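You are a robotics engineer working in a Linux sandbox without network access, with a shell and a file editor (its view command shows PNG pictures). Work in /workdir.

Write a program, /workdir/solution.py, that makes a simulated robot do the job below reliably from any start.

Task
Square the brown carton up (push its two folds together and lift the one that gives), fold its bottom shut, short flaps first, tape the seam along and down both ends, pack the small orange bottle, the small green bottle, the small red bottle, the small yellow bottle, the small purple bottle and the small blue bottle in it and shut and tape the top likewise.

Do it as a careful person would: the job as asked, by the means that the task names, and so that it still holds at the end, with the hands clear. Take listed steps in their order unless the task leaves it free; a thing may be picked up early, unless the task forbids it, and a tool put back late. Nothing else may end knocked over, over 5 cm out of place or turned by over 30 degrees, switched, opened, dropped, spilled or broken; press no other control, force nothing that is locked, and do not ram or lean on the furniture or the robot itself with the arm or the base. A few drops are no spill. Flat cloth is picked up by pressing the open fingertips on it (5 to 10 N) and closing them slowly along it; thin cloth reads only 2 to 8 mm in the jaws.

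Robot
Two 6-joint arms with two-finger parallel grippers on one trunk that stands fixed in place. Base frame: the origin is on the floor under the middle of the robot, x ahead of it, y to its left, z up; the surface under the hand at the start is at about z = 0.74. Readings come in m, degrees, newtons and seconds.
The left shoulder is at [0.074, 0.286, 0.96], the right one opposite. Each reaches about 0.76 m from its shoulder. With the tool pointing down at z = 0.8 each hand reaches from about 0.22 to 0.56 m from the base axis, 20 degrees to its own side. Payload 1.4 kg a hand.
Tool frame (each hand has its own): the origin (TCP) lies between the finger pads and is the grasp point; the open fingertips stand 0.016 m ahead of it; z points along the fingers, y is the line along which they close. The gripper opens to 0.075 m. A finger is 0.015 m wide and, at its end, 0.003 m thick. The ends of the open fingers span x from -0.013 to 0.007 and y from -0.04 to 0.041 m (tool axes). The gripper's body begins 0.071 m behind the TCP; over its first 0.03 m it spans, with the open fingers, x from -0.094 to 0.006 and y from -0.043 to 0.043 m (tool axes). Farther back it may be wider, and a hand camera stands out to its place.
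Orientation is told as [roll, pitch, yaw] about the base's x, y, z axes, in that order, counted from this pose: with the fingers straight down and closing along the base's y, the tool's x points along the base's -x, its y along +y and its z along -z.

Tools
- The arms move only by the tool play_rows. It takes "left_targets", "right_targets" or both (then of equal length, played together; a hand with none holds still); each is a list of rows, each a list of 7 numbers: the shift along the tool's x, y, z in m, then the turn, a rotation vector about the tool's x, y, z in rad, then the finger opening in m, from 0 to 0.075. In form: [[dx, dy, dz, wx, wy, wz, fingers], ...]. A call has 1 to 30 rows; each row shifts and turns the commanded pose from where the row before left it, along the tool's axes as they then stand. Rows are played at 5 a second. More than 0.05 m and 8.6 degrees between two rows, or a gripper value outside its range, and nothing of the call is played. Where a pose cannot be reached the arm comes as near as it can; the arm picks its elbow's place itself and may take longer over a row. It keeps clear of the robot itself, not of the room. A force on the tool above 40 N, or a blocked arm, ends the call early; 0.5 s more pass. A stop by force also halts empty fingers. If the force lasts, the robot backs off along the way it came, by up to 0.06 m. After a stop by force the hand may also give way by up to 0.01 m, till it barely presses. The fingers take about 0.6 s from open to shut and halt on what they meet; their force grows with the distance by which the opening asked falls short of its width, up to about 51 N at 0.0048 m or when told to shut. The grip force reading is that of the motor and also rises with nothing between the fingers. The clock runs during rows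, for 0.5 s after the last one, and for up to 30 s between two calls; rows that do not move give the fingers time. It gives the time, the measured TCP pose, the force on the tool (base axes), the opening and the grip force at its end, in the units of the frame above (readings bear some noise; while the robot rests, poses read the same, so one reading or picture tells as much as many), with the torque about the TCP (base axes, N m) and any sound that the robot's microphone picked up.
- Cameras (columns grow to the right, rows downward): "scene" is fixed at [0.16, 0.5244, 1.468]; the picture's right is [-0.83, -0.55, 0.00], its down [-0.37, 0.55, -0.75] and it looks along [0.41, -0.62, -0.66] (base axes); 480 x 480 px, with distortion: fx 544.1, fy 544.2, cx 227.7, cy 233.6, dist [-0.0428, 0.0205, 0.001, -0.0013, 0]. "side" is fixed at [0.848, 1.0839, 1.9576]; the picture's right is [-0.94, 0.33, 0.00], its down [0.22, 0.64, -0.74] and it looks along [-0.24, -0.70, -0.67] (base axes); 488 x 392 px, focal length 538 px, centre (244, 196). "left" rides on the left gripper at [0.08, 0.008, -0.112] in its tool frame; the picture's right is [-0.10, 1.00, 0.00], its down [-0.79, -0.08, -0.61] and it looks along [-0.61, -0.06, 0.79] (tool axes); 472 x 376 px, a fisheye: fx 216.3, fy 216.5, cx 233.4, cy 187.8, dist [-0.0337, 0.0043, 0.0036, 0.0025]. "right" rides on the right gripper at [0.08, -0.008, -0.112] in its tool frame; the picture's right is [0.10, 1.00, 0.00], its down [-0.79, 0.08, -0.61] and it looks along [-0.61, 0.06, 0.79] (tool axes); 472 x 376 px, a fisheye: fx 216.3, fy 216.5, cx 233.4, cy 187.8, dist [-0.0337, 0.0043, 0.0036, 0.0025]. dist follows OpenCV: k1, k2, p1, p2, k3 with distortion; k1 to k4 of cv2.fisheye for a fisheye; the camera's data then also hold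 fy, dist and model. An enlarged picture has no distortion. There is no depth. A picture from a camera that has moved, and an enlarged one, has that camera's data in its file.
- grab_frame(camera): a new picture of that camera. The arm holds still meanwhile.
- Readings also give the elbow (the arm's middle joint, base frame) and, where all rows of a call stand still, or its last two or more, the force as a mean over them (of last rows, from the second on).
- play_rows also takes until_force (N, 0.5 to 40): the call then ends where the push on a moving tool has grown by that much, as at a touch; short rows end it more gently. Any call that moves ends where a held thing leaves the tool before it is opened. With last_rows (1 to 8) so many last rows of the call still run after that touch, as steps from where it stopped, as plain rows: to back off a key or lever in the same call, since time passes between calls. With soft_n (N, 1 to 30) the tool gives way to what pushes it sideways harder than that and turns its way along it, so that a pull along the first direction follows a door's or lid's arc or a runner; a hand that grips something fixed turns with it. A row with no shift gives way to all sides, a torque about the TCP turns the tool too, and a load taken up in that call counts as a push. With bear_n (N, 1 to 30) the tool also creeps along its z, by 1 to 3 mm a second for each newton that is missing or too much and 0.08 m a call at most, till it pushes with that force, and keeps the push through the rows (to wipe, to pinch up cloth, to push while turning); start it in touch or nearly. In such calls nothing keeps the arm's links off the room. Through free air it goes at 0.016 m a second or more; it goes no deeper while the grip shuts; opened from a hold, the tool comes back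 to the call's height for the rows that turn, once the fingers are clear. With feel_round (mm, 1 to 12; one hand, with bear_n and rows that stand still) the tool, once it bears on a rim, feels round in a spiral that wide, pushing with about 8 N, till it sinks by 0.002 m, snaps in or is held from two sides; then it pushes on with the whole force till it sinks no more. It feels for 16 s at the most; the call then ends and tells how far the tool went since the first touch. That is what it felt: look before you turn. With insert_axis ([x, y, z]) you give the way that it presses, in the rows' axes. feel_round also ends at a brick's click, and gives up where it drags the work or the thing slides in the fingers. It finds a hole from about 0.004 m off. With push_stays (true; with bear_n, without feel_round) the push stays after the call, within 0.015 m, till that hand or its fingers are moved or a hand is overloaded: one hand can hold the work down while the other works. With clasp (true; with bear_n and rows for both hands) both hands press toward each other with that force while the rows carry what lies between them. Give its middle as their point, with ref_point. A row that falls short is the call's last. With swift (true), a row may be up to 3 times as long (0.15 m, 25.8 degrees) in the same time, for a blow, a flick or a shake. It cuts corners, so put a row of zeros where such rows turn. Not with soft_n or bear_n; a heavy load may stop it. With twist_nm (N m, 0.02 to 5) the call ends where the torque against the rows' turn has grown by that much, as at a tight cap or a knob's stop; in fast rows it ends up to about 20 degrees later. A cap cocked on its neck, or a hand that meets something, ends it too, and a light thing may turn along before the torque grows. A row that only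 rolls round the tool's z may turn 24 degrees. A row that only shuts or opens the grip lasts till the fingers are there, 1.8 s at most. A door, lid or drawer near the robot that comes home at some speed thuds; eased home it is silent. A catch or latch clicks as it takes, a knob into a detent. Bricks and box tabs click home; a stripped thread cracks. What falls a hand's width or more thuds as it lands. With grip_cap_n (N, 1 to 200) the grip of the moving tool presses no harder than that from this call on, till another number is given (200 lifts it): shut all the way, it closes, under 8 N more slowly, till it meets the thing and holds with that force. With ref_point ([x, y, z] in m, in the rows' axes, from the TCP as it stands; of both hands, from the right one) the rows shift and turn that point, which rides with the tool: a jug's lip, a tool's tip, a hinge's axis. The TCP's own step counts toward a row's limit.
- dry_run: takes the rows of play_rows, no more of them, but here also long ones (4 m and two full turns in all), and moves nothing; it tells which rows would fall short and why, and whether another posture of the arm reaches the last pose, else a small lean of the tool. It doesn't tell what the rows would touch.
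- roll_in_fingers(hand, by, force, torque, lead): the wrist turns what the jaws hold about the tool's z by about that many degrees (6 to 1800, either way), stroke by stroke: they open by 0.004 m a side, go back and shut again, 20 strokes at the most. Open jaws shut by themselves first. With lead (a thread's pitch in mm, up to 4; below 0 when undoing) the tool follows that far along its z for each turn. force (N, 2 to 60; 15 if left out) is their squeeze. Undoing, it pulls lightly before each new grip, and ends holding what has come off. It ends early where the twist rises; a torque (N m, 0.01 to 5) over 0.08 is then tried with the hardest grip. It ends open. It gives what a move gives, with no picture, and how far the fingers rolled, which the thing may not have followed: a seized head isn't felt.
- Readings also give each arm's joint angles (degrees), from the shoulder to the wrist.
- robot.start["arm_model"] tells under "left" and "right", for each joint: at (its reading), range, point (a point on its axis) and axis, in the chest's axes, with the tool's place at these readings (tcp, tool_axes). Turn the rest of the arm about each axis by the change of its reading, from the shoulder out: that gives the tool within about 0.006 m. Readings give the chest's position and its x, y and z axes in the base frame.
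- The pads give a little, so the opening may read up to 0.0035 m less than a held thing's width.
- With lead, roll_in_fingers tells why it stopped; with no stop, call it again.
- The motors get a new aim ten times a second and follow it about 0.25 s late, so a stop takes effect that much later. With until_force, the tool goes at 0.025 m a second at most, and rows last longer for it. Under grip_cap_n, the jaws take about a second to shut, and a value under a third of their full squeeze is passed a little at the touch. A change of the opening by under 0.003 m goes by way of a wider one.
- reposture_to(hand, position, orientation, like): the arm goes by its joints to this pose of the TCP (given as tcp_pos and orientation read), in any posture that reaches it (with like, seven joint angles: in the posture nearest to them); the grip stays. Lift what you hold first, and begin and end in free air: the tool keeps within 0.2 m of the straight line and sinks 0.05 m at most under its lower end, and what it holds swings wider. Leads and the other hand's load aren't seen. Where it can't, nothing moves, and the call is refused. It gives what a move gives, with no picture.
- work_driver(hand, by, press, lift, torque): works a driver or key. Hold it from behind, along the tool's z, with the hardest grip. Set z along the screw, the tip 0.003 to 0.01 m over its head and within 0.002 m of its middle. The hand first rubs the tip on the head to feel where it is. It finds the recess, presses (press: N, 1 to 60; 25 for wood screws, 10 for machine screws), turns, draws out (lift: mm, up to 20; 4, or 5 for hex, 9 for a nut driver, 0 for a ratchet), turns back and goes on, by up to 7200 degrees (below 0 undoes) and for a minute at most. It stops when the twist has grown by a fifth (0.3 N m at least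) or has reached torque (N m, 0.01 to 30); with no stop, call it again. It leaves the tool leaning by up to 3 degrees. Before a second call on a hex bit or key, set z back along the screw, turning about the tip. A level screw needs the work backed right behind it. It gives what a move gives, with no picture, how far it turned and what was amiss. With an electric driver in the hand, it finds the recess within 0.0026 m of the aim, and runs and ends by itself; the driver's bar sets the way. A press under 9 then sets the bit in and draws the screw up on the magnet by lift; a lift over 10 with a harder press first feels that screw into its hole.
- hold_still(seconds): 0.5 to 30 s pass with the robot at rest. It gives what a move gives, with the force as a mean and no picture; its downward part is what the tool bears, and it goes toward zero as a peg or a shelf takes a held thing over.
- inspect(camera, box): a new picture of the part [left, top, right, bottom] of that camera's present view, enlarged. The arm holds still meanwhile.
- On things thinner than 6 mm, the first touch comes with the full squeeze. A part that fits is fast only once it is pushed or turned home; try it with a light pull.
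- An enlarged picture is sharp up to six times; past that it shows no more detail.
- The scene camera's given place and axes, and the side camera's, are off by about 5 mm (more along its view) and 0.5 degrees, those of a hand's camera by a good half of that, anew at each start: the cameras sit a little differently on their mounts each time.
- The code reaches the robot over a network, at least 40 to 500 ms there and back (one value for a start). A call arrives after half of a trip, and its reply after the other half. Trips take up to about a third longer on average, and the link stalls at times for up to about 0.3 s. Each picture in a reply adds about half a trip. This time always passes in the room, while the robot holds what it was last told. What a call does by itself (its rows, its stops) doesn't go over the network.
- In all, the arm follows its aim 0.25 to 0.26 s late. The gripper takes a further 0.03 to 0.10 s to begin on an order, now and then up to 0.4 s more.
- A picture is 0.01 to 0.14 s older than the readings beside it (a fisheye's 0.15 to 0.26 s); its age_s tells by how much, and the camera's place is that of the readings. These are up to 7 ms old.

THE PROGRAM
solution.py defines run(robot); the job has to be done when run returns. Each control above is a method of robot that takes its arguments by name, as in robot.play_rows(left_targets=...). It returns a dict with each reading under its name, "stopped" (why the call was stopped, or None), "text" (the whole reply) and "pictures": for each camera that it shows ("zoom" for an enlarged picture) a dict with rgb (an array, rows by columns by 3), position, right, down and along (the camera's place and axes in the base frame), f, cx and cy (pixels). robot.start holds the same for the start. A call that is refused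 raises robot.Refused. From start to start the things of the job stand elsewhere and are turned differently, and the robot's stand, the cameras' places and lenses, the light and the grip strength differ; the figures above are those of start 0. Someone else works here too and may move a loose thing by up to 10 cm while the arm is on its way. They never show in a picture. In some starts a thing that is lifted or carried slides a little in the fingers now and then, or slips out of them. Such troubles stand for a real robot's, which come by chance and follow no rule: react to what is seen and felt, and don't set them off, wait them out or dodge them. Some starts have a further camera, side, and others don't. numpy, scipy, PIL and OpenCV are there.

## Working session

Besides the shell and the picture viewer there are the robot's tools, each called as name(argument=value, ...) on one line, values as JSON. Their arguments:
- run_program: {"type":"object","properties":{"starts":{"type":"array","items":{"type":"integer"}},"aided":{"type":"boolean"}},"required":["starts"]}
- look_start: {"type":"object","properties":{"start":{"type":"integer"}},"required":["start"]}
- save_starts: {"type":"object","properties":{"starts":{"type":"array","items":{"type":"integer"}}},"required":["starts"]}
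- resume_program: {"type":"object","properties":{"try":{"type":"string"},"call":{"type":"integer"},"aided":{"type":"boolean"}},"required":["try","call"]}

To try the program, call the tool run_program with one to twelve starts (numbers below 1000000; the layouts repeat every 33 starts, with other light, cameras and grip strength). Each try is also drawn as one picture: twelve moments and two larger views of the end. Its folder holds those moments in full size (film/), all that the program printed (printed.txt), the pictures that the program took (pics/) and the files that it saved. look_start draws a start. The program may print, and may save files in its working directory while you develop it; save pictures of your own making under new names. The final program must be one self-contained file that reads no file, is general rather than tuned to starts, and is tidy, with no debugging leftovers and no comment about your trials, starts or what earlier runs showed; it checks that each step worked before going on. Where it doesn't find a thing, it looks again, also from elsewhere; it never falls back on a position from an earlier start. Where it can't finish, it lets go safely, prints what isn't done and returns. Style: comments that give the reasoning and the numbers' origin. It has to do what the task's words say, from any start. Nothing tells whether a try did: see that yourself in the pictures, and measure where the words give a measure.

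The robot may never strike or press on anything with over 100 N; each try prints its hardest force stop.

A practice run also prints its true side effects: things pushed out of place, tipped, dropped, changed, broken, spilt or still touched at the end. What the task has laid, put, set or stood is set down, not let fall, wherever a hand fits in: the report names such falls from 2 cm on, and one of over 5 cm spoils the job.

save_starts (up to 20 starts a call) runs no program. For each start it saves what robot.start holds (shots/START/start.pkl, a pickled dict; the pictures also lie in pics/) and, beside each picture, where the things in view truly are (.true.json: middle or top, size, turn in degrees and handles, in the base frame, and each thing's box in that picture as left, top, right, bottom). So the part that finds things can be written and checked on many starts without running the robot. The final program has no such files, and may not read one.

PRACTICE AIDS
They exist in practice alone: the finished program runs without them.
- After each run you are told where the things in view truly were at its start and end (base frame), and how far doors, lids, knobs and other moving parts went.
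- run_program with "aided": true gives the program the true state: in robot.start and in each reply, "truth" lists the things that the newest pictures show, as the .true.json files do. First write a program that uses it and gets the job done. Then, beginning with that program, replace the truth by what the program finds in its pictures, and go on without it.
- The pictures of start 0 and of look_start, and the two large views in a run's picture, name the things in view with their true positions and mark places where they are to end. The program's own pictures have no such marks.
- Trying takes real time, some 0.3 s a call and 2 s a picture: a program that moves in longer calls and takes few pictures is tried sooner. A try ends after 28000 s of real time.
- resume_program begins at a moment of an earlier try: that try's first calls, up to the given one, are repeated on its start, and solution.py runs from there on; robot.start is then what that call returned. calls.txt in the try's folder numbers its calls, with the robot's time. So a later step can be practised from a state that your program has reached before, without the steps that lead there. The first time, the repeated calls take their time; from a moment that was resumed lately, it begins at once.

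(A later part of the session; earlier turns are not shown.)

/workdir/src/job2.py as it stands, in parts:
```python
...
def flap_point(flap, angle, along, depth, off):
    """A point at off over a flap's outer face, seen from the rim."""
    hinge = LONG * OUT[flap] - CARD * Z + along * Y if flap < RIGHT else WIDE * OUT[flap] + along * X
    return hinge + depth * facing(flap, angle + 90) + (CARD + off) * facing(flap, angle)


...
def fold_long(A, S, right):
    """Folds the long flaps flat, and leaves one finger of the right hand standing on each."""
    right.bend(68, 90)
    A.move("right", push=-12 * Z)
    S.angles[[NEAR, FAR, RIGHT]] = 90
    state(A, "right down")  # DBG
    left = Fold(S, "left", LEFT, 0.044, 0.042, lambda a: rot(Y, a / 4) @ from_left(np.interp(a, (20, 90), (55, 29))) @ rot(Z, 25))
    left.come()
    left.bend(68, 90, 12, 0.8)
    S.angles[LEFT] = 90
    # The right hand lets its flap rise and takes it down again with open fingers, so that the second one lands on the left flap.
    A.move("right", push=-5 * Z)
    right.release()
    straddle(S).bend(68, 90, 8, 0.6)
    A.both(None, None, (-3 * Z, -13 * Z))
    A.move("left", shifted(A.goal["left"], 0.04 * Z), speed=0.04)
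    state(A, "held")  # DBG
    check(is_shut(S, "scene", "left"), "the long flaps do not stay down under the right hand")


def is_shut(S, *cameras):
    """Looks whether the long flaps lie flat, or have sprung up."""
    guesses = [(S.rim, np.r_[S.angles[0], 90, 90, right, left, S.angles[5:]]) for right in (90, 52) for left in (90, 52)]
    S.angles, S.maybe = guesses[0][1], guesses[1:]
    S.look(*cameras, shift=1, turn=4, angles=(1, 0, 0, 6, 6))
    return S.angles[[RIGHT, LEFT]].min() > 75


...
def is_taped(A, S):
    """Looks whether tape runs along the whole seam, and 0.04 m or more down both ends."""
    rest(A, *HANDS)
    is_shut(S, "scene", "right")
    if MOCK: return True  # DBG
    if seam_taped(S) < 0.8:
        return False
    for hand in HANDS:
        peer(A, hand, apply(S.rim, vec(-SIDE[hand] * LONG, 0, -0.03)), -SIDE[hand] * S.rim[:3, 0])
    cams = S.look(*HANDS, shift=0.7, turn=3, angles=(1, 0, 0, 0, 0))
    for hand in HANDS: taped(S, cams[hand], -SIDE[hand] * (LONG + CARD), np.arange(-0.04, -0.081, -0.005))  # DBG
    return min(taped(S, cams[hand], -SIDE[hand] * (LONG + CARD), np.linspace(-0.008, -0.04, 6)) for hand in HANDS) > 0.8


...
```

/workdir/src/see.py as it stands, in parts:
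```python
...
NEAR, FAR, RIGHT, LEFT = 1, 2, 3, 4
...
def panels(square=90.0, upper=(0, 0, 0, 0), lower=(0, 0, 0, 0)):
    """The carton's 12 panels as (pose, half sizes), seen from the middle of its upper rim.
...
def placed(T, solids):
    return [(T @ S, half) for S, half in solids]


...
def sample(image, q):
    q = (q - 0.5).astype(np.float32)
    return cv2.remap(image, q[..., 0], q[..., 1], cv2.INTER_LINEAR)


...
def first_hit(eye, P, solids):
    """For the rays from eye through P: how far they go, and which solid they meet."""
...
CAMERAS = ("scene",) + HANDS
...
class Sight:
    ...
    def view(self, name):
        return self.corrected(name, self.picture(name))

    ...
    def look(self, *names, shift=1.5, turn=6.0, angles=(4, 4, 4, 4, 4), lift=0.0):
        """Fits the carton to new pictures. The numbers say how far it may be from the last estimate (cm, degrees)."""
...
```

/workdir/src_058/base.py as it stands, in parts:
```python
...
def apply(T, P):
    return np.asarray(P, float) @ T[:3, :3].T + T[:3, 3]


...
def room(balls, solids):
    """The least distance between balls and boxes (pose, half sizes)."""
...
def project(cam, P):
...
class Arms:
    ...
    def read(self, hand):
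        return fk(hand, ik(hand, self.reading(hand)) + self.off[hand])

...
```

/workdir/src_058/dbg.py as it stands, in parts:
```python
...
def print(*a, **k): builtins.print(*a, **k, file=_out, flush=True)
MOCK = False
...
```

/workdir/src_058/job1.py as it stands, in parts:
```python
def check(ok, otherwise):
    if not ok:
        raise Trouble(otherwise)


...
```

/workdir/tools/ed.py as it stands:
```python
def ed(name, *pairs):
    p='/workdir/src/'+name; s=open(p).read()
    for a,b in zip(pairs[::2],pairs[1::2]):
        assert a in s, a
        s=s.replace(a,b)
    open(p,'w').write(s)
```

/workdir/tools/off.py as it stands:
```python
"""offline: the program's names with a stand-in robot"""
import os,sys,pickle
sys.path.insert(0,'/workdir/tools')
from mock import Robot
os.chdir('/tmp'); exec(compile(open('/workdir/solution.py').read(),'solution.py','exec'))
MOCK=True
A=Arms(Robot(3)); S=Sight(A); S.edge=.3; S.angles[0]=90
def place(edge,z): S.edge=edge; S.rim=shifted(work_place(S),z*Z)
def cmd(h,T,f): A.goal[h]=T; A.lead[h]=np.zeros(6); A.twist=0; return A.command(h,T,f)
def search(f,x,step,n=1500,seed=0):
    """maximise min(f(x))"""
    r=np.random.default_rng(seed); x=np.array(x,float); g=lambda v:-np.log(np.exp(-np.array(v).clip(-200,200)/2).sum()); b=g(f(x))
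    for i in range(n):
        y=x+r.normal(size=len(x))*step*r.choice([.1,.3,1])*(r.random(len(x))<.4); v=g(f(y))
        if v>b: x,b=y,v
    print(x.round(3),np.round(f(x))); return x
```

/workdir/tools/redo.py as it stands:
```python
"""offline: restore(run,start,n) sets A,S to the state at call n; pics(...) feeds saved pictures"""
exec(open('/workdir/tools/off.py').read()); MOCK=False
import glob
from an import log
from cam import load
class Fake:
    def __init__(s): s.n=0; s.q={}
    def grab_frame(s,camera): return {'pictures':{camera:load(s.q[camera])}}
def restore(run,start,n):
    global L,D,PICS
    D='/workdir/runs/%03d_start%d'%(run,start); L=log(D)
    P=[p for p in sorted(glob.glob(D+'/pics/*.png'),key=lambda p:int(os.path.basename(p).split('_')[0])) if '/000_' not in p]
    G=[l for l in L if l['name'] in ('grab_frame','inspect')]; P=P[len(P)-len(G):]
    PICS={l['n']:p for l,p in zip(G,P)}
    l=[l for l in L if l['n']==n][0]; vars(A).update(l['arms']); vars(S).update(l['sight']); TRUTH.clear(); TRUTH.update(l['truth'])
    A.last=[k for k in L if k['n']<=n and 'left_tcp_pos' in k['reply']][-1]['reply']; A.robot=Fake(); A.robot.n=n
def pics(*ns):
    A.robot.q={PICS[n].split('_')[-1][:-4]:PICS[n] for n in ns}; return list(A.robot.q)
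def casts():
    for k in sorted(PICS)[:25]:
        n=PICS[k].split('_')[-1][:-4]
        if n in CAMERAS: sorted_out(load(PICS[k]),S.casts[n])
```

View /workdir/v/a.png

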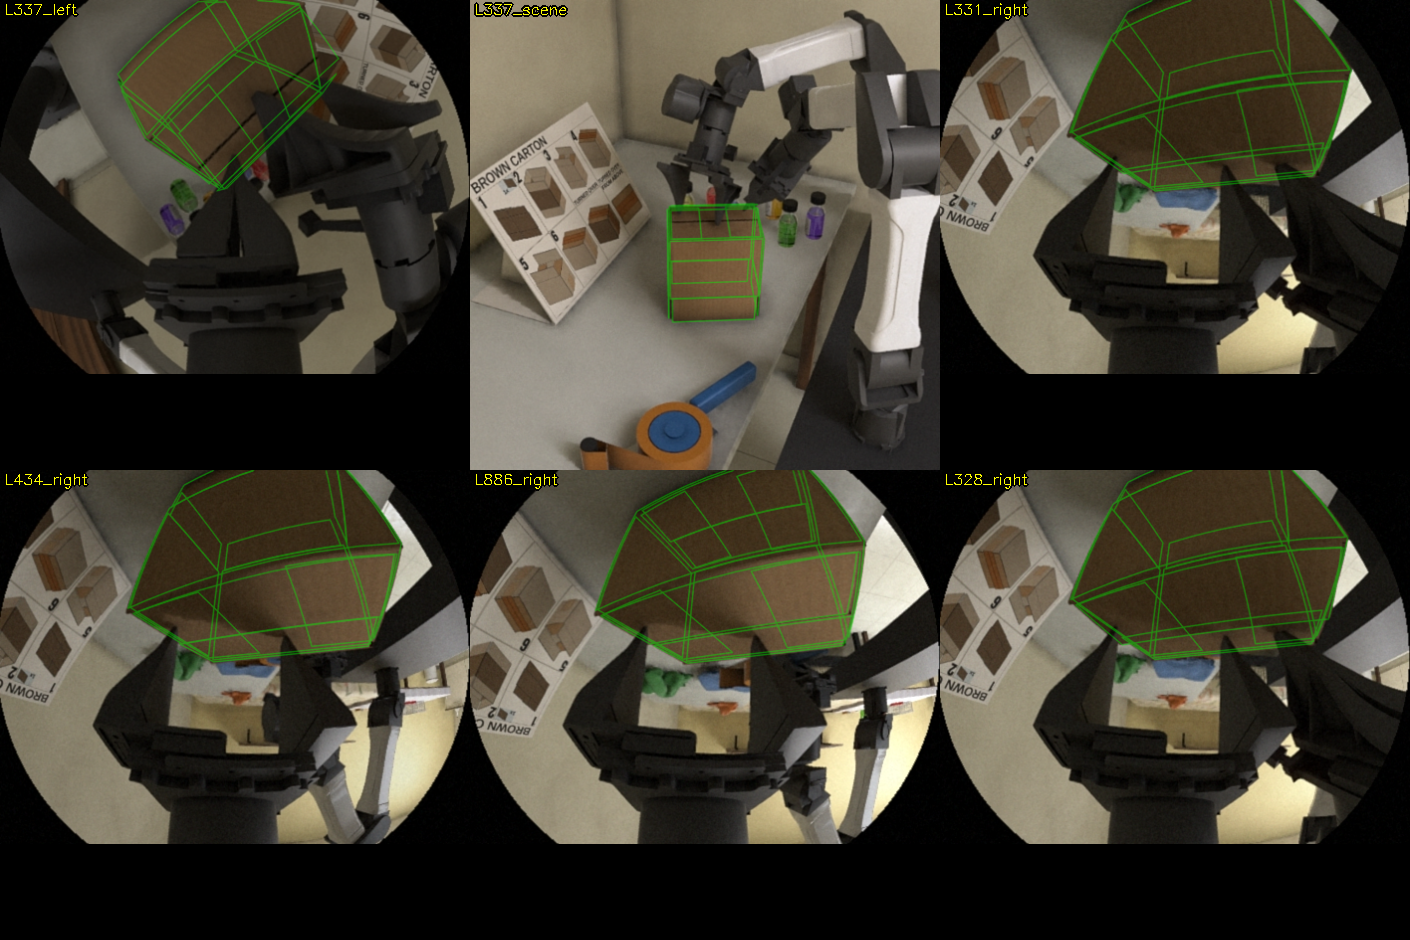

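```bash
cd /workdir/tools; cat > /tmp/t1.py <<'E'
exec(open('/workdir/tools/redo.py').read())
import re
def share(cam, flap, ang):
    P=apply(S.rim, np.array([flap_point(flap, ang, a, 0.05, 0) for a in np.linspace(-0.07,0.07,29)]))
    e=project(cam,P)[None]; c=sample(cam['clear'],e); k=sample(cam['card'],e)
    out=(first_hit(cam['position'],P,placed(S.rim,panels(S.angles[0],[90]*4,S.angles[5:])))[0]>8)
    return '%.2f/%d/%d'%((k*c).sum()/(c.sum()+3), c.sum(), out.sum())
for run,st in [(58,s) for s in (4,6,11,13,14,18,24,25,27,30,31)]:
    txt=open('/workdir/runs/%03d_start%d/out.txt'%(run,st)).read()
    for n in map(int,re.findall(r'^held #(\d+)',txt,re.M)):
        restore(run,st,n)
        R=[k for k in sorted(PICS) if PICS[k].endswith('right.png')]
        before=[k for k in R if k<n]; after=[k for k in R if k>n][0]
        res=[]
        for k in (before[-1],after):
            restore(run,st,k+1); S.casts={c:[] for c in CAMERAS}; casts() if 0 else 0; pics(k); res.append(share(S.view('right'),LEFT,55))
        # right flap sprung, seen at come
        for k in before[::-1][:6]:
            restore(run,st,k+1)
            if S.angles[RIGHT]<60: 
                S.casts={c:[] for c in CAMERAS}; pics(k); res.append('R%.0f '%S.angles[RIGHT]+share(S.view('right'),RIGHT,55)); break
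        builtins.print(run,st,n,*res)
E
python3 /tmp/t1.py
```

```text
58 4 312 0.01/17/29 0.00/16/29 R43 0.91/29/5
58 4 746 0.05/18/29 0.19/18/29 R51 0.91/29/5
58 6 291 0.00/15/29 0.00/17/29 R44 0.91/29/6
58 6 868 0.05/17/29 0.21/15/29 R51 0.91/29/5
58 11 294 0.00/14/29 0.00/19/29 R44 0.91/29/5
58 11 751 0.04/18/29 0.20/16/29 R51 0.91/29/5
58 13 265 0.00/14/29 0.00/15/29 R44 0.91/29/5
58 13 692 0.02/15/29 0.33/15/29 R51 0.91/29/4
58 14 322 0.00/16/29 0.00/15/29 R45 0.91/29/5
58 14 766 0.00/17/29 0.06/15/29 R51 0.91/29/5
58 18 334 0.01/16/29 0.00/13/29 R45 0.91/29/5
58 18 727 0.22/17/29 0.54/13/29 R52 0.91/29/5
58 24 335 0.00/17/29 0.01/19/29 R44 0.91/29/5
58 24 419 0.00/17/29 0.00/17/29 R43 0.91/29/6
58 24 873 0.07/19/29 0.22/16/29 R51 0.91/29/5
58 25 365 0.00/14/29 0.00/11/29 R47 0.91/29/5
58 25 861 0.35/8/29 0.43/9/29 R52 0.91/29/5
58 27 324 0.00/16/29 0.00/16/29 R44 0.91/29/5
58 27 760 0.32/12/29 0.30/13/29 R52 0.91/29/4
58 30 415 0.00/17/29 0.00/15/29 R47 0.91/29/4
58 30 829 0.28/12/29 0.40/12/29 R51 0.91/29/5
58 31 457 0.00/15/29 0.00/15/29 R45 0.91/29/5
58 31 982 0.26/14/29 0.25/14/29 R51 0.91/29/5
```

```bash
cd /workdir/tools; sed -i "s/k=sample(cam\['card'\],e)/k=sample(cam['card']-cam['tape'],e)/" /tmp/t1.py; python3 /tmp/t1.py | awk '{print $2,$4,$5,$7}' | tr '\n' ';'
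```

```text
4 0.01/17/29 0.00/16/29 0.53/29/5;4 0.05/18/29 0.12/18/29 0.65/29/5;6 0.00/15/29 0.00/17/29 0.57/29/6;6 0.05/17/29 0.11/15/29 0.61/29/5;11 0.00/14/29 0.00/19/29 0.57/29/5;11 0.04/18/29 0.14/16/29 0.63/29/5;13 0.00/14/29 0.00/15/29 0.60/29/5;13 0.02/15/29 0.17/15/29 0.60/29/4;14 0.00/16/29 0.00/15/29 0.55/29/5;14 0.00/17/29 0.05/15/29 0.61/29/5;18 0.01/16/29 0.00/13/29 0.55/29/5;18 0.16/17/29 0.23/13/29 0.57/29/5;24 0.00/17/29 0.01/19/29 0.60/29/5;24 0.00/17/29 0.00/17/29 0.53/29/6;24 0.07/19/29 0.10/16/29 0.54/29/5;25 0.00/14/29 0.00/11/29 0.69/29/5;25 0.23/8/29 0.24/9/29 0.63/29/5;27 0.00/16/29 0.00/16/29 0.60/29/5;27 0.25/12/29 0.19/13/29 0.60/29/4;30 0.00/17/29 0.00/15/29 0.50/29/4;30 0.11/12/29 0.07/12/29 0.58/29/5;31 0.00/15/29 0.00/15/29 0.70/29/5;31 0.18/14/29 0.17/14/29 0.67/29/5;
```

```bash
cd /workdir/tools; python3 - <<'E'
from ed import ed
ed('job2.py', '''    check(is_shut(S, "scene", "left"), "the long flaps do not stay down under the right hand")


def is_shut(S, *cameras):
    """Looks whether the long flaps lie flat, or have sprung up."""
    guesses = [(S.rim, np.r_[S.angles[0], 90, 90, right, left, S.angles[5:]]) for right in (90, 52) for left in (90, 52)]
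    S.angles, S.maybe = guesses[0][1], guesses[1:]
    S.look(*cameras, shift=1, turn=4, angles=(1, 0, 0, 6, 6))
    return S.angles[[RIGHT, LEFT]].min() > 75
''', '''    # The right hand's camera looks along the top, so a flap that has sprung up would stand out against the room.
    cam, edge = S.view("right"), np.array([flap_point(LEFT, 55, along, 0.05, 0) for along in np.linspace(-0.07, 0.07, 29)])
    check(MOCK or sample(cam["card"], project(cam, apply(S.rim, edge))[None]).mean() < 0.45, "the left flap does not stay down under the right hand")
    S.angles[1:5] = 90
''', '''    is_shut(S, "scene", "right")
''', '''    S.look("scene", "right", shift=1, turn=4, angles=(1, 0, 0, 3, 3))
''')
E
cd ..; cat src/job1.py
```

```text
def check(ok, otherwise):
    if not ok:
        raise Trouble(otherwise)


def reach(hand, p):
    return np.hypot(p[0] - 0.06, p[1] - 0.3 * SIDE[hand])


def aimed(hand, p, lean, turn=0.0):
    return at(p, reaching(hand, p, lean, turn))


def backed(T, by):
    return T @ pose(-by * Z)


def rests(eye):
    """At rest the left arm is out of the sight of the scene camera at eye, which stands to the left, and the right hand overlooks the bottles."""
    sight = np.linspace(eye, grid((0.3, 0.55), (-0.1, 0.15), 0.8), 40).reshape(-1, 3), 0.0
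    left = [aimed("left", vec(0.06 + 0.27 * cosd(a), 0.3 + 0.27 * sind(a), 0.98), 15) for a in (68, 85, 100)]
    return {"left": max(left, key=lambda T: min(apart(body("left", T), sight), -0.015)), "right": aimed("right", vec(0.29, -0.38, 0.98), 12, 25)}


def rest(A, *hands):
    for hand in hands:
        A.travel(hand, A.rests[hand], OPEN)


def peer(A, hand, p, normal):
    """Brings a hand's camera to where it sees p ahead of its fingers, from 0.22 m and from the side that normal points to."""
    free, chance, best = A.freedom(hand, OPEN), np.random.default_rng(0), (-9, ik(hand, A.goal[hand]))
    for _ in range(2500):
        q = best[1] + chance.normal(size=6) * chance.choice((2, 6, 20))
        T = fk(hand, q)
        d = apply(T, vec(0.08, 0, -0.112)) - p
        x, y, z = -unit(d) @ T[:3, :3]
        merit = min(unit(d) @ normal, 0.65) + 3 * min(0.15 - abs(x + 0.17), 0.55 - abs(y), z, 0) - 2 * abs(np.linalg.norm(d) - 0.22)
        if merit > best[0] and T[2, 3] > TABLE + 0.14 and free(T).min() > 0.035:
            best = merit, q
    A.travel(hand, fk(hand, best[1]), OPEN)


def overlook(A, S, hand, y, lean=20):
    """Holds the hand's camera over the table. It looks 37 degrees ahead of the fingers, so only an upright hand sees the near edge."""
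    T, free = at(vec(min(S.edge + 0.08, 0.4) + 0.002 * lean, y, 0.94), tool(lean, 0, 100 * (y - 0.3 * SIDE[hand]))), A.freedom(hand, OPEN)
    places = [shifted(T, d) for d in grid(0, SIDE[hand] * vec(0, 0.06, 0.12), (0, 0.04, 0.08))]
    A.travel(hand, max(places, key=lambda T: min(free(T).min(), 0.02)), OPEN)


def lookouts(A, S, hand, ys):
    """Yields the cameras to look with: the scene camera and the hand's, again and again from other places."""
    yield from (hand, "scene")
    for y, lean in zip(ys, (3, 30, 30, 3)):
        overlook(A, S, hand, y, lean)
        yield from (hand, "scene")


def flat(S):
    """Where the flat carton lies: on the table under the middle of its lower long wall, x toward the farther fold."""
    return S.rim @ inv(FLAT)


def lies_flat(S):
    return S.angles[0] < 45 and S.rim[2, 2] < 0.5


def slotted(S, cam, x):
    """How plainly a picture shows dark slots between the flat carton's upper flaps, at x."""
    P = grid(x + np.linspace(-0.01, 0.01, 21), np.outer((-1, 1), np.linspace(0.07, 0.108, 8)).ravel(), 0.009)
    light, card = (sample(cam[k], project(cam, apply(flat(S), P)).reshape(21, -1, 2)) for k in ("light", "card"))
    shown = card.mean(0) > 0.6
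    across = light @ shown / (shown.sum() + 2)
    return np.median(across) - across.min()


def find_flat(A, S):
    for hand, y in (("right", -0.15), ("left", 0.15), ("right", -0.05)):
        overlook(A, S, hand, y)
        S.rim, S.angles = pose(TABLE * Z, rot(Z, -90)) @ FLAT, np.r_[2, np.zeros(8)]
        # The outline is nearly the same a quarter turn on, and quite the same half a turn on. The slots lie 0.11 m from one fold only.
        for name in (hand, "scene"):
            S.find(S.view(name))
            S.maybe += [(turned(S.rim, apply(flat(S), WIDE * X), Z, a), S.angles) for a in (0, 90)]
        with contextlib.suppress(Trouble):
            if sum(slotted(S, cam, 0.082) - slotted(S, cam, 0.028) for cam in S.look("scene", hand, shift=2, angles=np.zeros(5)).values()) > 0:
                S.rim = turned(S.rim, apply(flat(S), WIDE * X), Z, 180)
            return
        rest(A, hand)
    raise Trouble("the carton is not to be seen")


def find_gun(A, S):
    for name in lookouts(A, S, "left", (0.3, 0.4, 0.15, 0.1)):
        S.gun = gun_in(S.view(name))
        if S.gun is not None:
            return
    raise Trouble("the tape gun is not to be seen")


def spot_bottles(S, cam):
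    """Notes the bottles that a picture shows standing on the table. Away from its known place, a bottle's colour has to be plain."""
    others = gun_solids(S.gun) + S.solids()
    found = [(cap, size, shares) for cap, size, shares in bottles_in(cam) if S.edge - 0.01 < cap[0] < S.edge + 0.45 and
             (cam.get("model") != "fisheye" or np.linalg.norm(cap - cam["position"]) < 0.42) and room((cap[None] - 0.09 * Z, 0), others) > 0.008]
    score = np.zeros((len(found), len(HUES)))
    for i, (cap, size, shares) in enumerate(found):
        for k, colour in enumerate(HUES):
            if colour in S.bottles:
                way = np.linalg.norm(cap - S.bottles[colour])
                score[i, k] = 1 + shares[k] if way < 0.035 else shares[k] * (1 - 2 * abs(size - 1)) * (way < 0.13) - 0.5
            elif colour not in S.packed and colour not in S.fallen:
                score[i, k] = shares[k] * (1 - 2 * abs(size - 1))
    seen = {list(HUES)[k]: found[i][:2] for i, k in zip(*linear_sum_assignment(score.clip(0), maximize=True)) if score[i, k] > 0.1}
    S.bottles.update({colour: level(cap) + CAP_LEVEL * Z for colour, (cap, _) in seen.items()})
    spotted(S, "right" if cam.get("model") == "fisheye" else "scene", cam, seen)  # DBG
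    return {colour: cap for colour, (cap, _) in seen.items()}


def spot_fallen(S, cams, colour, low, high):
    others = [[bottle_solid(cap)] for cap in S.bottles.values()] + ([] if lies_flat(S) else [S.solids()])
    score, M = max((lying_in(cam, colour, low, high, others) for cam in cams), key=lambda found: found[0])
    if score > 0.53:
        S.fallen[colour] = M


def find_bottles(A, S):
    """Finds every bottle that is not yet packed, and stands up those that have fallen."""
    def missing():
        return [colour for colour in HUES if colour not in {**S.bottles, **S.fallen, **S.packed}]

    for _ in range(12):
        cams = []
        for name in lookouts(A, S, "right", (-0.33, -0.28, -0.1, -0.12)):
            cams.append(S.view(name))
            spot_bottles(S, cams[-1])
            if not missing():
                break
        # A bottle that stands with its cap half hidden looks much like one that lies, so those are looked for last, and only from near by.
        for colour in missing():
            spot_fallen(S, cams[::2], colour, (S.edge, -0.6, -180), (S.edge + 0.45, 0.12, 180))
        check(not missing(), "the %s bottle is not to be seen" % " and the ".join(missing()))
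        if not S.fallen:
            return
        raise_bottle(A, S, min(S.fallen, key=lambda colour: reach("right", S.fallen[colour][:3, 3])))
    raise Trouble("a fallen bottle does not come up")


def survey(A, S):
    A.rests = rests(np.asarray(S.picture("scene")["position"]))
    rest(A, *HANDS)
    S.edge = table_edge(S.view("scene"))
    find_flat(A, S)
    overlook(A, S, "left", 0.27)
    S.edge = table_edge(S.look(*CAMERAS, angles=np.zeros(5))["scene"]) if not MOCK else S.edge
    find_gun(A, S)
    print("   gun", (S.gun[:3, 3] - TRUTH["blue tape gun"]["centre"]).round(3), round(yaw_of(S.gun) - TRUTH["blue tape gun"]["yaw"])) if "blue tape gun" in TRUTH else 0  # DBG
    find_bottles(A, S)


def work_place(S):
    """The rim's level pose while the carton stands: well on the table, and where both wrists keep 15 degrees from their limits."""
    return blend(pose(vec(0.415, 0.02, 0), rot(Z, -155)), pose(vec(0.47, -0.014, 0), rot(Z, -158)), ramp(S.edge, 0.32, 0.4))


def pressing(hand, p):
    """A fingertip on p, as upright as the reach allows."""
    return aimed(hand, p, np.interp(reach(hand, p), (0.42, 0.62), (10, 35)))


def drags(S):
    """The ways on which the flat carton's middle is dragged to lie before the robot, bottom flaps toward it, 50 degrees at a time."""
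    start, beside = flat(S) @ pose(WIDE * X), S.gun[1, 3] - 0.085
    end, turn = vec(max(0.48, S.edge + 0.145), np.clip(beside - 0.14, -0.015, 0.075), TABLE), wrap(-88 - yaw_of(start))
    if abs(turn) < 10 and np.abs(end - start[:3, 3]).max() < 0.022:
        return []
    way, count = [], 1 + int(abs(turn) / 50)
    for s in np.linspace(0, 1, 12 * count + 1):
        M = pose(start[:3, 3] + s * (end - start[:3, 3]), rot(Z, yaw_of(start) + s * turn))
        # Its corners swing out as it turns, and have to pass the gun.
        over = apply(M, grid((-0.135, 0.135), (-0.118, 0.118), 0))[:, 1].max() - beside
        way.append(shifted(M, -np.clip(over, 0, 0.2 * min(s, 1 - s)) * Y))
    return [way[12 * k:12 * k + 13] for k in range(count)]


def dragging(hand, way):
    spot = way[len(way) // 2][1, :3] * SIDE[hand] * 0.085 + 0.01 * Z
    return [pressing(hand, apply(M, spot)) for M in way]


def lay_ready(A, S):
    for _ in range(6):
        if not drags(S):
            return
        for hand in HANDS:
            A.travel(hand, shifted(dragging(hand, drags(S)[0])[0], 0.05 * Z), 0)
        S.look(*HANDS, angles=np.zeros(5))
        for way in drags(S)[:1]:
            poses = {hand: dragging(hand, way) for hand in HANDS}
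            A.both(*(shifted(poses[hand][0], 0.02 * Z) for hand in HANDS), speed=0.08)
            A.both(*(poses[hand][0] for hand in HANDS), (-5 * Z, -5 * Z), speed=0.04)
            # The pads grip the card twice as well as the card grips the table, which holds back with half the push.
            A.play({hand: [(b, 0, 2.5 * unit(apply(b, TIP) - apply(a, TIP) + 1e-6) - 5 * Z) for a, b in zip(p, p[1:])] for hand, p in poses.items()})
            state(A, "dragged")  # DBG
            A.ease_off(*HANDS)
            A.both(*(shifted(A.goal[hand], 0.06 * Z) for hand in HANDS), speed=0.08)
            S.rim = way[-1] @ inv(way[0]) @ S.rim
            S.look(*CAMERAS, shift=2.5, turn=12, angles=np.zeros(5))
    raise Trouble("the flat carton does not come along")


# The point of the tool that goes to the middle of a bottle's cap: the fingertips then reach just past the cap.
CAP_GRIP = vec(0, 0, 0.009)


def cap_grip(A, cap, leans):
    """The roomiest grip on a cap, as straight from the shoulder as may be. leans tells for each lean how much room counts."""
    free = A.freedom("right", 0.06)
    grips = [(at(cap, reaching("right", cap, lean, turn), CAP_GRIP), most) for lean, most in leans.items() for turn in (0, 20, -20, 45, -45)]
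    rooms = [min(most, *((free(U) * vec(1, 1, 1, 0.3)).min() for U in (T, hover(T), shifted(T, 0.02 * Z)))) for T, most in grips]
    return grips[np.argmax(rooms)][0]


def hover(T):
    return shifted(backed(T, 0.05), 0.015 * Z)


def grip_bottle(A, S, colour, foot, T):
    """Grips the bottle at the pose foot with the tool at T, and lifts it. Returns the tool's pose as seen from the foot, or None after a miss."""
    A.move("right", backed(T, 0.035), speed=0.08)
    A.settle("right")
    A.move("right", T, speed=0.05)
    A.settle("right", 0.003)
    hold = inv(foot) @ A.read("right")
    if 0.024 < A.fingers("right", 0) < 0.045 or MOCK:
        state(A, "gripped " + colour, ["right"])  # DBG
        # The closing fingers have drawn the bottle to their middle.
        hold = hold @ pose(apply(inv(hold), hold[2, 3] * Z)[1] * Y)
        S.taken["right"] = colour, foot[:3, 3], T
        A.carry("right", np.c_[apply(inv(hold), grid(0, 0, (0.02, 0.045, 0.07))), np.full(3, 0.024)], weight=1.0, middle=apply(inv(hold), 0.045 * Z))
        S.bottles.pop(colour, None)
        A.move("right", shifted(T, 0.025 * Z), speed=0.06)
        return hold
    A.fingers("right", 0.065)
    A.move("right", hover(T))
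    return None


def take_bottle(A, S, colour, leans):
    """Takes a standing bottle by its cap."""
    for again in range(6):
        if colour not in S.bottles:
            find_bottles(A, S)
        guess = S.bottles.pop(colour)
        T = cap_grip(A, guess, leans)
        S.bottles[colour] = guess
        A.travel("right", backed(hover(T), 0.03 * (again % 2)), 0.07)
        cap = spot_bottles(S, S.view("right")).get(colour)
        if cap is None:
            del S.bottles[colour]
        elif np.linalg.norm(cap - guess) < 0.035:
            hold = grip_bottle(A, S, colour, pose(vec(*cap[:2], TABLE)), shifted(T, cap - guess))
            if hold is not None:
                return hold
    raise Trouble("the %s bottle could not be gripped" % colour)


def set_bottle(A, T, opening, slack=1.0):
    A.move("right", T, push=-3.5 * Z, speed=0.03)
    state(A, "down", ["right"])  # DBG
    check(A.miss("right")[2] > -slack, "the bottle does not go down")
    A.load["right"] = 0.0, NONE
    A.ease_off("right")
    A.fingers("right", opening)
    A.carry("right")


def stand_bottle(A, S, colour, foot, T):
    """Stands the held bottle on the point foot of the table, where the tool's pose T puts it."""
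    A.travel("right", shifted(T, 0.025 * Z))
    A.settle("right", 0.004)
    set_bottle(A, T, 0.065)
    S.bottles[colour] = level(foot) + CAP_LEVEL * Z
    A.move("right", hover(A.goal["right"]), speed=0.08)
    if colour not in spot_bottles(S, S.view("right")):
        A.move("right", hover(A.goal["right"]), speed=0.08)
        overlook(A, S, "right", foot[1])
        del S.bottles[colour]


def busy(S):
    """Balls that cover what the carton and the right hand sweep below the height of the caps."""
    balls = [(apply(work_place(S), [vec(0, 0.05, TABLE)]), [0.158])]
    if lies_flat(S):
        ways = drags(S)
        last = ways[-1][-1] if ways else flat(S) @ pose(WIDE * X)
        sheet = grid(np.linspace(-0.135, 0.135, 8), np.linspace(-0.118, 0.118, 7), 0.05)
        grip = grid(np.linspace(0.05, 0.25, 6), np.linspace(-0.19, -0.07, 4), 0.05)
        balls += [(P, np.zeros(len(P))) for P in [apply(last, grip)] + [apply(M, sheet) for M in sum(ways, [last])]]
        balls += [body("right", T) for way in ways for T in dragging("right", way)[::3]]
    return [np.concatenate(part) for part in zip(*balls)]


def spare(swept, p):
    """How far a bottle at p is from being in the way, or too far off to be gripped from above."""
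    return min(room(swept, [bottle_solid(p)]), 0.565 - reach("right", p))


def free_spot(A, S, holds, turns, wide=0.055):
    """The best pose on the table for a bottle that needs so wide a gap to the others, and that the tool has to hold in each of holds."""
    swept, free, origin = busy(S), A.freedom("right", 0.06), A.tip("right")

    def merit(P):
        foot = P[:3, 3]
        least = min(spare(swept, foot) - 0.015, 0.025, *(np.linalg.norm(level(cap - foot)) - wide for cap in S.bottles.values()))
        rooms = [(free(shifted(P @ hold, 0.025 * Z)) * vec(1, 1, 1, 0.5)).min() for hold in holds] if least > 0 else [least - 1]
        return min(least, *rooms) - 0.02 * np.linalg.norm(foot - origin)

    feet = grid(S.edge + np.arange(0.05, 0.33, 0.015), np.arange(-0.42, -0.05, 0.015), TABLE)
    best = max((pose(p, rot(Z, bearing("right", p) + turn - atan2d(*holds[0][1::-1, 2]))) for p in feet for turn in turns), key=merit)
    print("   spot", origin.round(3), best[:3, 3].round(3), round(merit(best), 3), ik("right", best @ holds[0]).round())  # DBG
    return best


def make_room(A, S):
    """Stands those bottles aside that are in the way."""
    swept = busy(S)
    for _ in range(9):
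        amiss = [colour for colour, cap in S.bottles.items() if spare(swept, cap) < (0.022 if lies_flat(S) and colour not in S.moved else 0.004)]
        if not amiss:
            return
        colour = min(amiss, key=lambda c: reach("right", S.bottles[c]))
        hold = take_bottle(A, S, colour, dict.fromkeys((20, 30, 40, 50, 60), 0.02))
        P = free_spot(A, S, [hold], (0, 30, -30))
        stand_bottle(A, S, colour, P[:3, 3], P @ hold)
        S.moved.append(colour)
        if colour not in S.bottles:
            find_bottles(A, S)
    raise Trouble("there is no room for the bottles")


def body_grip(lean, flip):
    """The tool's pose on a lying bottle's body, with the wrist leaning toward the cap."""
    return at(vec(-0.008, 0, ROUND), rot(Y, lean) @ rot(Z, flip) @ DOWN, 0.005 * Z)


def raise_bottle(A, S, colour):
    """Stands a fallen bottle up. That takes a grip from the cap's side; where the arm does not get there, it first lays the bottle better."""
    guess, free = S.fallen.pop(colour), A.freedom("right", 0.06)

    def over(T):
        return shifted(backed(T, 0.06), 0.08 * Z)

    def merit(grip):
        T = guess @ body_grip(*grip)
        return min(0.012, *((free(U) * vec(1, 1, 1, 0.5)).min() for U in (shifted(T, 0.005 * Z), hover(T), over(T)))) + 0.007 * (grip[0] > 30)

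    lean, flip = max(((lean, flip) for lean in (45, 36, 15, -5, -20, -35, -50) for flip in (0, 180)), key=merit)
    print("   raise", colour, lean, flip, round(merit((lean, flip)), 3), ik("right", guess @ body_grip(lean, flip)).round())  # DBG
    grip, S.fallen[colour], near = body_grip(lean, flip), guess, np.r_[guess[:2, 3], yaw_of(guess)]
    A.travel("right", over(guess @ grip), 0.07)
    del S.fallen[colour]
    spot_fallen(S, [S.view("right")], colour, near - (0.04, 0.04, 35), near + (0.04, 0.04, 35))
    if colour not in S.fallen or (gap(S.fallen[colour], guess) > vec(0.025, 15)).any():
        return
    M, turns = S.fallen.pop(colour), (0, 40, -40, 70, -70, 95, -95)
    laid = None if lean > 30 else free_spot(A, S, [grip, body_grip(45, 180), over(body_grip(45, 180))], turns, 0.09) @ grip
    hold = grip_bottle(A, S, colour, M @ pose(vec(-TALL / 2, 0, ROUND), rot(Y, 90)), M @ grip)
    if hold is None:
        return
    if laid is None:
        P = free_spot(A, S, [hold], turns, 0.07)
        stand_bottle(A, S, colour, P[:3, 3], P @ hold)
    else:
        A.travel("right", shifted(laid, 0.025 * Z))
        set_bottle(A, laid, 0.06)
        A.move("right", hover(A.goal["right"]), speed=0.05)
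        S.fallen[colour] = laid @ inv(grip)


def sweep_flap(A, S):
    """One stroke of the left fingertip, which takes the flap by its edge and over the top while the right one pins the carton."""
    def scoop(p):
        return at(p, flat(S)[:3, :3] @ rot(X, 28) @ rot(Y, -15) @ DOWN)

    def places(up):
        angle = -S.angles[RIGHT]
        before = vec(0.125, -HIGH / 2 - FLAP * cosd(angle) - 0.016, max(FLAP * sind(angle) - 0.008, 0.003 + up))
        # The pinning hand leans toward the flap no more than its reach needs, or its camera would be in the flap's way.
        pins = [flat(S) @ at(vec(0.128, 0.014, 0.01), rot(X, lean) @ rot(Y, 34) @ axes(-Z, x=-Y)) for lean in range(2, 30, 2)]
        return scoop(apply(flat(S), before)), shifted(max(pins, key=lambda T: min(margin("right", T), 14)), up * Z)

    def stroke(angles, shares):
        # The push points 25 degrees inside the arc, which keeps the fingertip from going over the edge.
        pushes = [s * LONG_CREASE / FLAP / cosd(25) * (cosd(a) * away + sind(a) * Z) for a, s in zip(np.minimum(1.5 * angles, 65 - angles), shares)]
        A.play({"left": [(scoop(hinge + FLAP * (sind(a) * Z - cosd(a) * away) + slide * min(a / 20, 1) * Z), 0, f) for a, f in zip(angles, pushes)],
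                "right": [(A.goal["right"], 0, -np.interp(a, (30, 60), (12, 9.5)) * Z - 0.6 * level(f)) for a, f in zip(angles, pushes)]})
        state(A, "arc")  # DBG
        # A fingertip that has gone over the edge runs ahead by 6 mm for each newton of its push.
        return A.miss("left") @ away > -0.018

    for hand, T in zip(HANDS, places(0.04)):
        A.travel(hand, T, 0)
    S.look(*HANDS, angles=(0, 0, 0, S.angles[RIGHT] / 8, 0))
    angle, away = max(-S.angles[RIGHT], 0), flat(S)[:3, 1]
    A.both(*places(0.02), speed=0.06)
    for hand in HANDS:
        A.settle(hand, 0.003)
    if angle < 18:
        # That flap overhangs the short one under it by 4 mm, so a fingertip that stands on the table catches it alone.
        A.both(*places(0), (-2 * Z, -6 * Z), speed=0.04)
        state(A, "planted")  # DBG
        # A leaning finger jams when it is pushed along the table, so the carton is brought to the finger.
        A.move("right", shifted(A.goal["right"], -0.03 * away), push=-4 * Z - 3 * away, speed=0.03)
        A.both(scoop(A.tip("left")), shifted(A.goal["right"], -A.miss("right")), (4 * away, -12 * Z - away), speed=0.03)
        state(A, "in")  # DBG
        # The edge first slides down the finger's smooth side to its rubber tip.
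        hinge, slide, angle = A.tip("left") + FLAP * away, 0.008, 0
    else:
        A.both(*places(0), (NONE, -11 * Z), speed=0.04)
        hinge, slide = apply(flat(S), vec(0.125, -HIGH / 2, -0.008)), 0
    S.rim, S.angles[RIGHT] = shifted(S.rim, ((hinge - S.rim[:3, 3]) @ away + 0.004) * away), -angle
    S.maybe = [(S.rim, np.where(np.arange(9) == RIGHT, -a, S.angles)) for a in (0, 30, 55)]
    if all(stroke(angles, np.clip(0.5 + (angles - angle) / 8, 0, 1)) for angles in np.linspace(angle, 118, 60).reshape(3, -1)):
        S.angles[RIGHT] = -55
        A.robot.hold_still(seconds=6)
        stroke(np.linspace(110, 55, 8), np.linspace(0.8, 0, 8))
    else:
        A.ease_off("left")
        A.move("left", shifted(A.goal["left"], (TABLE + 0.06 - A.tip("left")[2]) * Z), speed=0.08)
    A.move("left", shifted(A.goal["left"], 0.025 * Z - 0.04 * away), speed=0.08)
    A.ease_off("right")
    A.move("right", shifted(A.goal["right"], 0.07 * Z), speed=0.08)
    S.look(*HANDS, angles=(0, 0, 0, 12, 0))


def raise_flap(A, S):
    """Bends the upper long bottom flap up, to have a handle on the flat carton. Below 50 degrees no hand can grip it."""
    for _ in range(5):
        if S.angles[RIGHT] < -50:
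            return
        sweep_flap(A, S)
    raise Trouble("the flap does not come up")


def flap_grip(angle):
    """The right hand's grip on the raised flap of the flat carton, seen from the middle of that flap's crease."""
    return pose(0.047 * X, rot(X, angle)) @ at(vec(0, CARD / 2, 0.028), rot(Y, 38) @ axes(-Z, x=X))


def crease(square, side):
    """The middle of a long flap's crease, seen from the rim."""
    return pose(side * WIDE * vec(cosd(square), sind(square), 0))


def pinch(A, S, hand, grip, opening, **doubt):
    """Goes along the fingers to a flap and grips it. grip() gives the tool's pose from what is known of the carton."""
    for _ in range(4):
        guess = grip()
        A.travel(hand, backed(guess, 0.02 + opening), opening)
        S.look("scene", hand, **doubt)
        if gap(grip(), guess)[0] < 0.03:
            A.move(hand, backed(grip(), 0.04), speed=0.08)
            A.settle(hand, 0.003)
            A.move(hand, grip(), speed=0.06)
            A.settle(hand, 0.003)
            if 0.001 < A.fingers(hand, 0) < 0.005 or MOCK:
                state(A, "pinched", [hand])  # DBG
                return
            A.fingers(hand, opening)
            A.move(hand, backed(grip(), 0.05), speed=0.08)
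    raise Trouble("the %s hand has missed the flap" % hand)


def pinch_raised(A, S):
    pinch(A, S, "right", lambda: S.rim @ crease(S.angles[0], 1) @ flap_grip(S.angles[RIGHT]), 0.04, angles=(S.angles[0] / 15, 0, 0, 8, 0))


def pinch_other(A, S):
    """Between the short flaps a strip of the other long flap, 0.05 m wide, stands free even while the carton is flat."""
    grip = at(vec(0.047, -CARD / 2, 0.033), rot(Y, 36) @ axes(-Z, x=X))
    pinch(A, S, "left", lambda: S.rim @ crease(S.angles[0], -1) @ grip, 0.04, angles=(1, 0, 0, 5, 0), lift=0.8)


def stand_up(A, S):
    """Stands the flat carton up by its raised flap, bottom end up, and takes the opposite flap with the left hand."""
    rest(A, "left")
    pinch_raised(A, S)
    start, lying, W, poses = flat(S) @ pose(WIDE * X), (S.rim, S.angles), work_place(S), [A.goal["right"]]
    for s in np.linspace(0, 1, 12):
        middle = start[:3, 3] + s * (W[:3, 3] + vec(0.025, 0.045, 0) - start[:3, 3])
        middle[2] = TABLE + 0.015 + (HIGH / 2 + FLAP) * sind(90 * s)
        S.rim = pose(middle, rot(Z, yaw_of(start) + s * wrap(-160 - yaw_of(start))) @ rot(X, 90 - 90 * s)) @ pose(HIGH / 2 * Z)
        poses.append(S.rim @ inv(lying[0]) @ poses[0])
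    S.rim = shifted(S.rim, -0.01 * Z)
    try:
        A.move("right", poses, speed=0.1, spin=25)
        A.move("right", shifted(poses[-1], -0.01 * Z), speed=0.04)
        A.settle("right")
        state(A, "stood", ["right"])  # DBG
        pinch_other(A, S)
        check(A.width("right") > 0.001, "the flap has slipped from the right hand")
    except Trouble:
        # A flat carton does not stand by itself, so it is laid down again.
        A.fingers("left", 0.04)
        rest(A, "left")
        if A.width("right") > 0.001:
            A.move("right", poses[np.argmin([gap(T, A.goal["right"])[1] for T in poses])::-1], speed=0.08, spin=25)
        S.rim, S.angles = lying
        raise


def open_walls(A, S):
    """Draws the long walls apart by the gripped flaps. Held 45 degrees past square for 20 s, the folds spring back to square."""
    rim, end, (first, raised) = S.rim, shifted(work_place(S), (TABLE + HIGH + FLAP + 0.005) * Z), S.angles[[0, RIGHT]]
    grips = {hand: inv(rim @ crease(first, -SIDE[hand])) @ A.goal[hand] for hand in HANDS}

    def draw(squares, rims, force):
        S.rim, S.angles[0] = end, min(0.7 * squares.max(), 90)
        A.play({hand: [(K @ crease(a, -SIDE[hand]) @ grips[hand], 0, -SIDE[hand] * force * min(1, a / 15) * K[:3, :3] @ vec(-sind(a), cosd(a), 0))
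                       for a, K in zip(squares, rims)] for hand in HANDS})
        state(A, "drawn")  # DBG

    for shares in np.linspace(0.015, 1, 36).reshape(3, -1):
        draw(np.interp(shares, (0, 1), (first, 135)), [blend(rim, end, min(1.5 * s, 1)) for s in shares], 5)
    A.robot.hold_still(seconds=20)
    draw(np.linspace(130, 90, 10), [end] * 10, 0)
    A.both(*(shifted(A.goal[hand], -0.005 * Z) for hand in HANDS), (-Z, -Z), speed=0.03)
    A.fingers("left", 0.04)
    A.move("left", backed(A.goal["left"], 0.06))
    S.look("scene", "left")
    A.travel("left", shifted(A.goal["left"], 0.15 * Y))
    # The raised flap is bent back 15 degrees past straight.
    hinge, T = S.rim @ crease(S.angles[0], 1), A.goal["right"]
    A.move("right", [turned(T, hinge[:3, 3], hinge[:3, 0], a) for a in np.linspace(0, 15 - raised, 10)], push=-3 * Z)
    state(A, "straight", ["right"])  # DBG
    S.angles[RIGHT] = -5
    A.move("right", turned(T, hinge[:3, 3], hinge[:3, 0], -raised))
    A.fingers("right", 0.05)
    A.move("right", backed(A.goal["right"], 0.06))


def square_up(A, S):
    if lies_flat(S):
        make_room(A, S)
        lay_ready(A, S)
        raise_flap(A, S)
        mark(A, "1raised")  # DBG
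        stand_up(A, S)
    else:
        pinch_raised(A, S)
        pinch_other(A, S)
    open_walls(A, S)
    S.look("scene", "right")
    state(A, "square", [])  # DBG
    check(abs(S.angles[0] - 90) < 10, "the carton has not stayed square")
```

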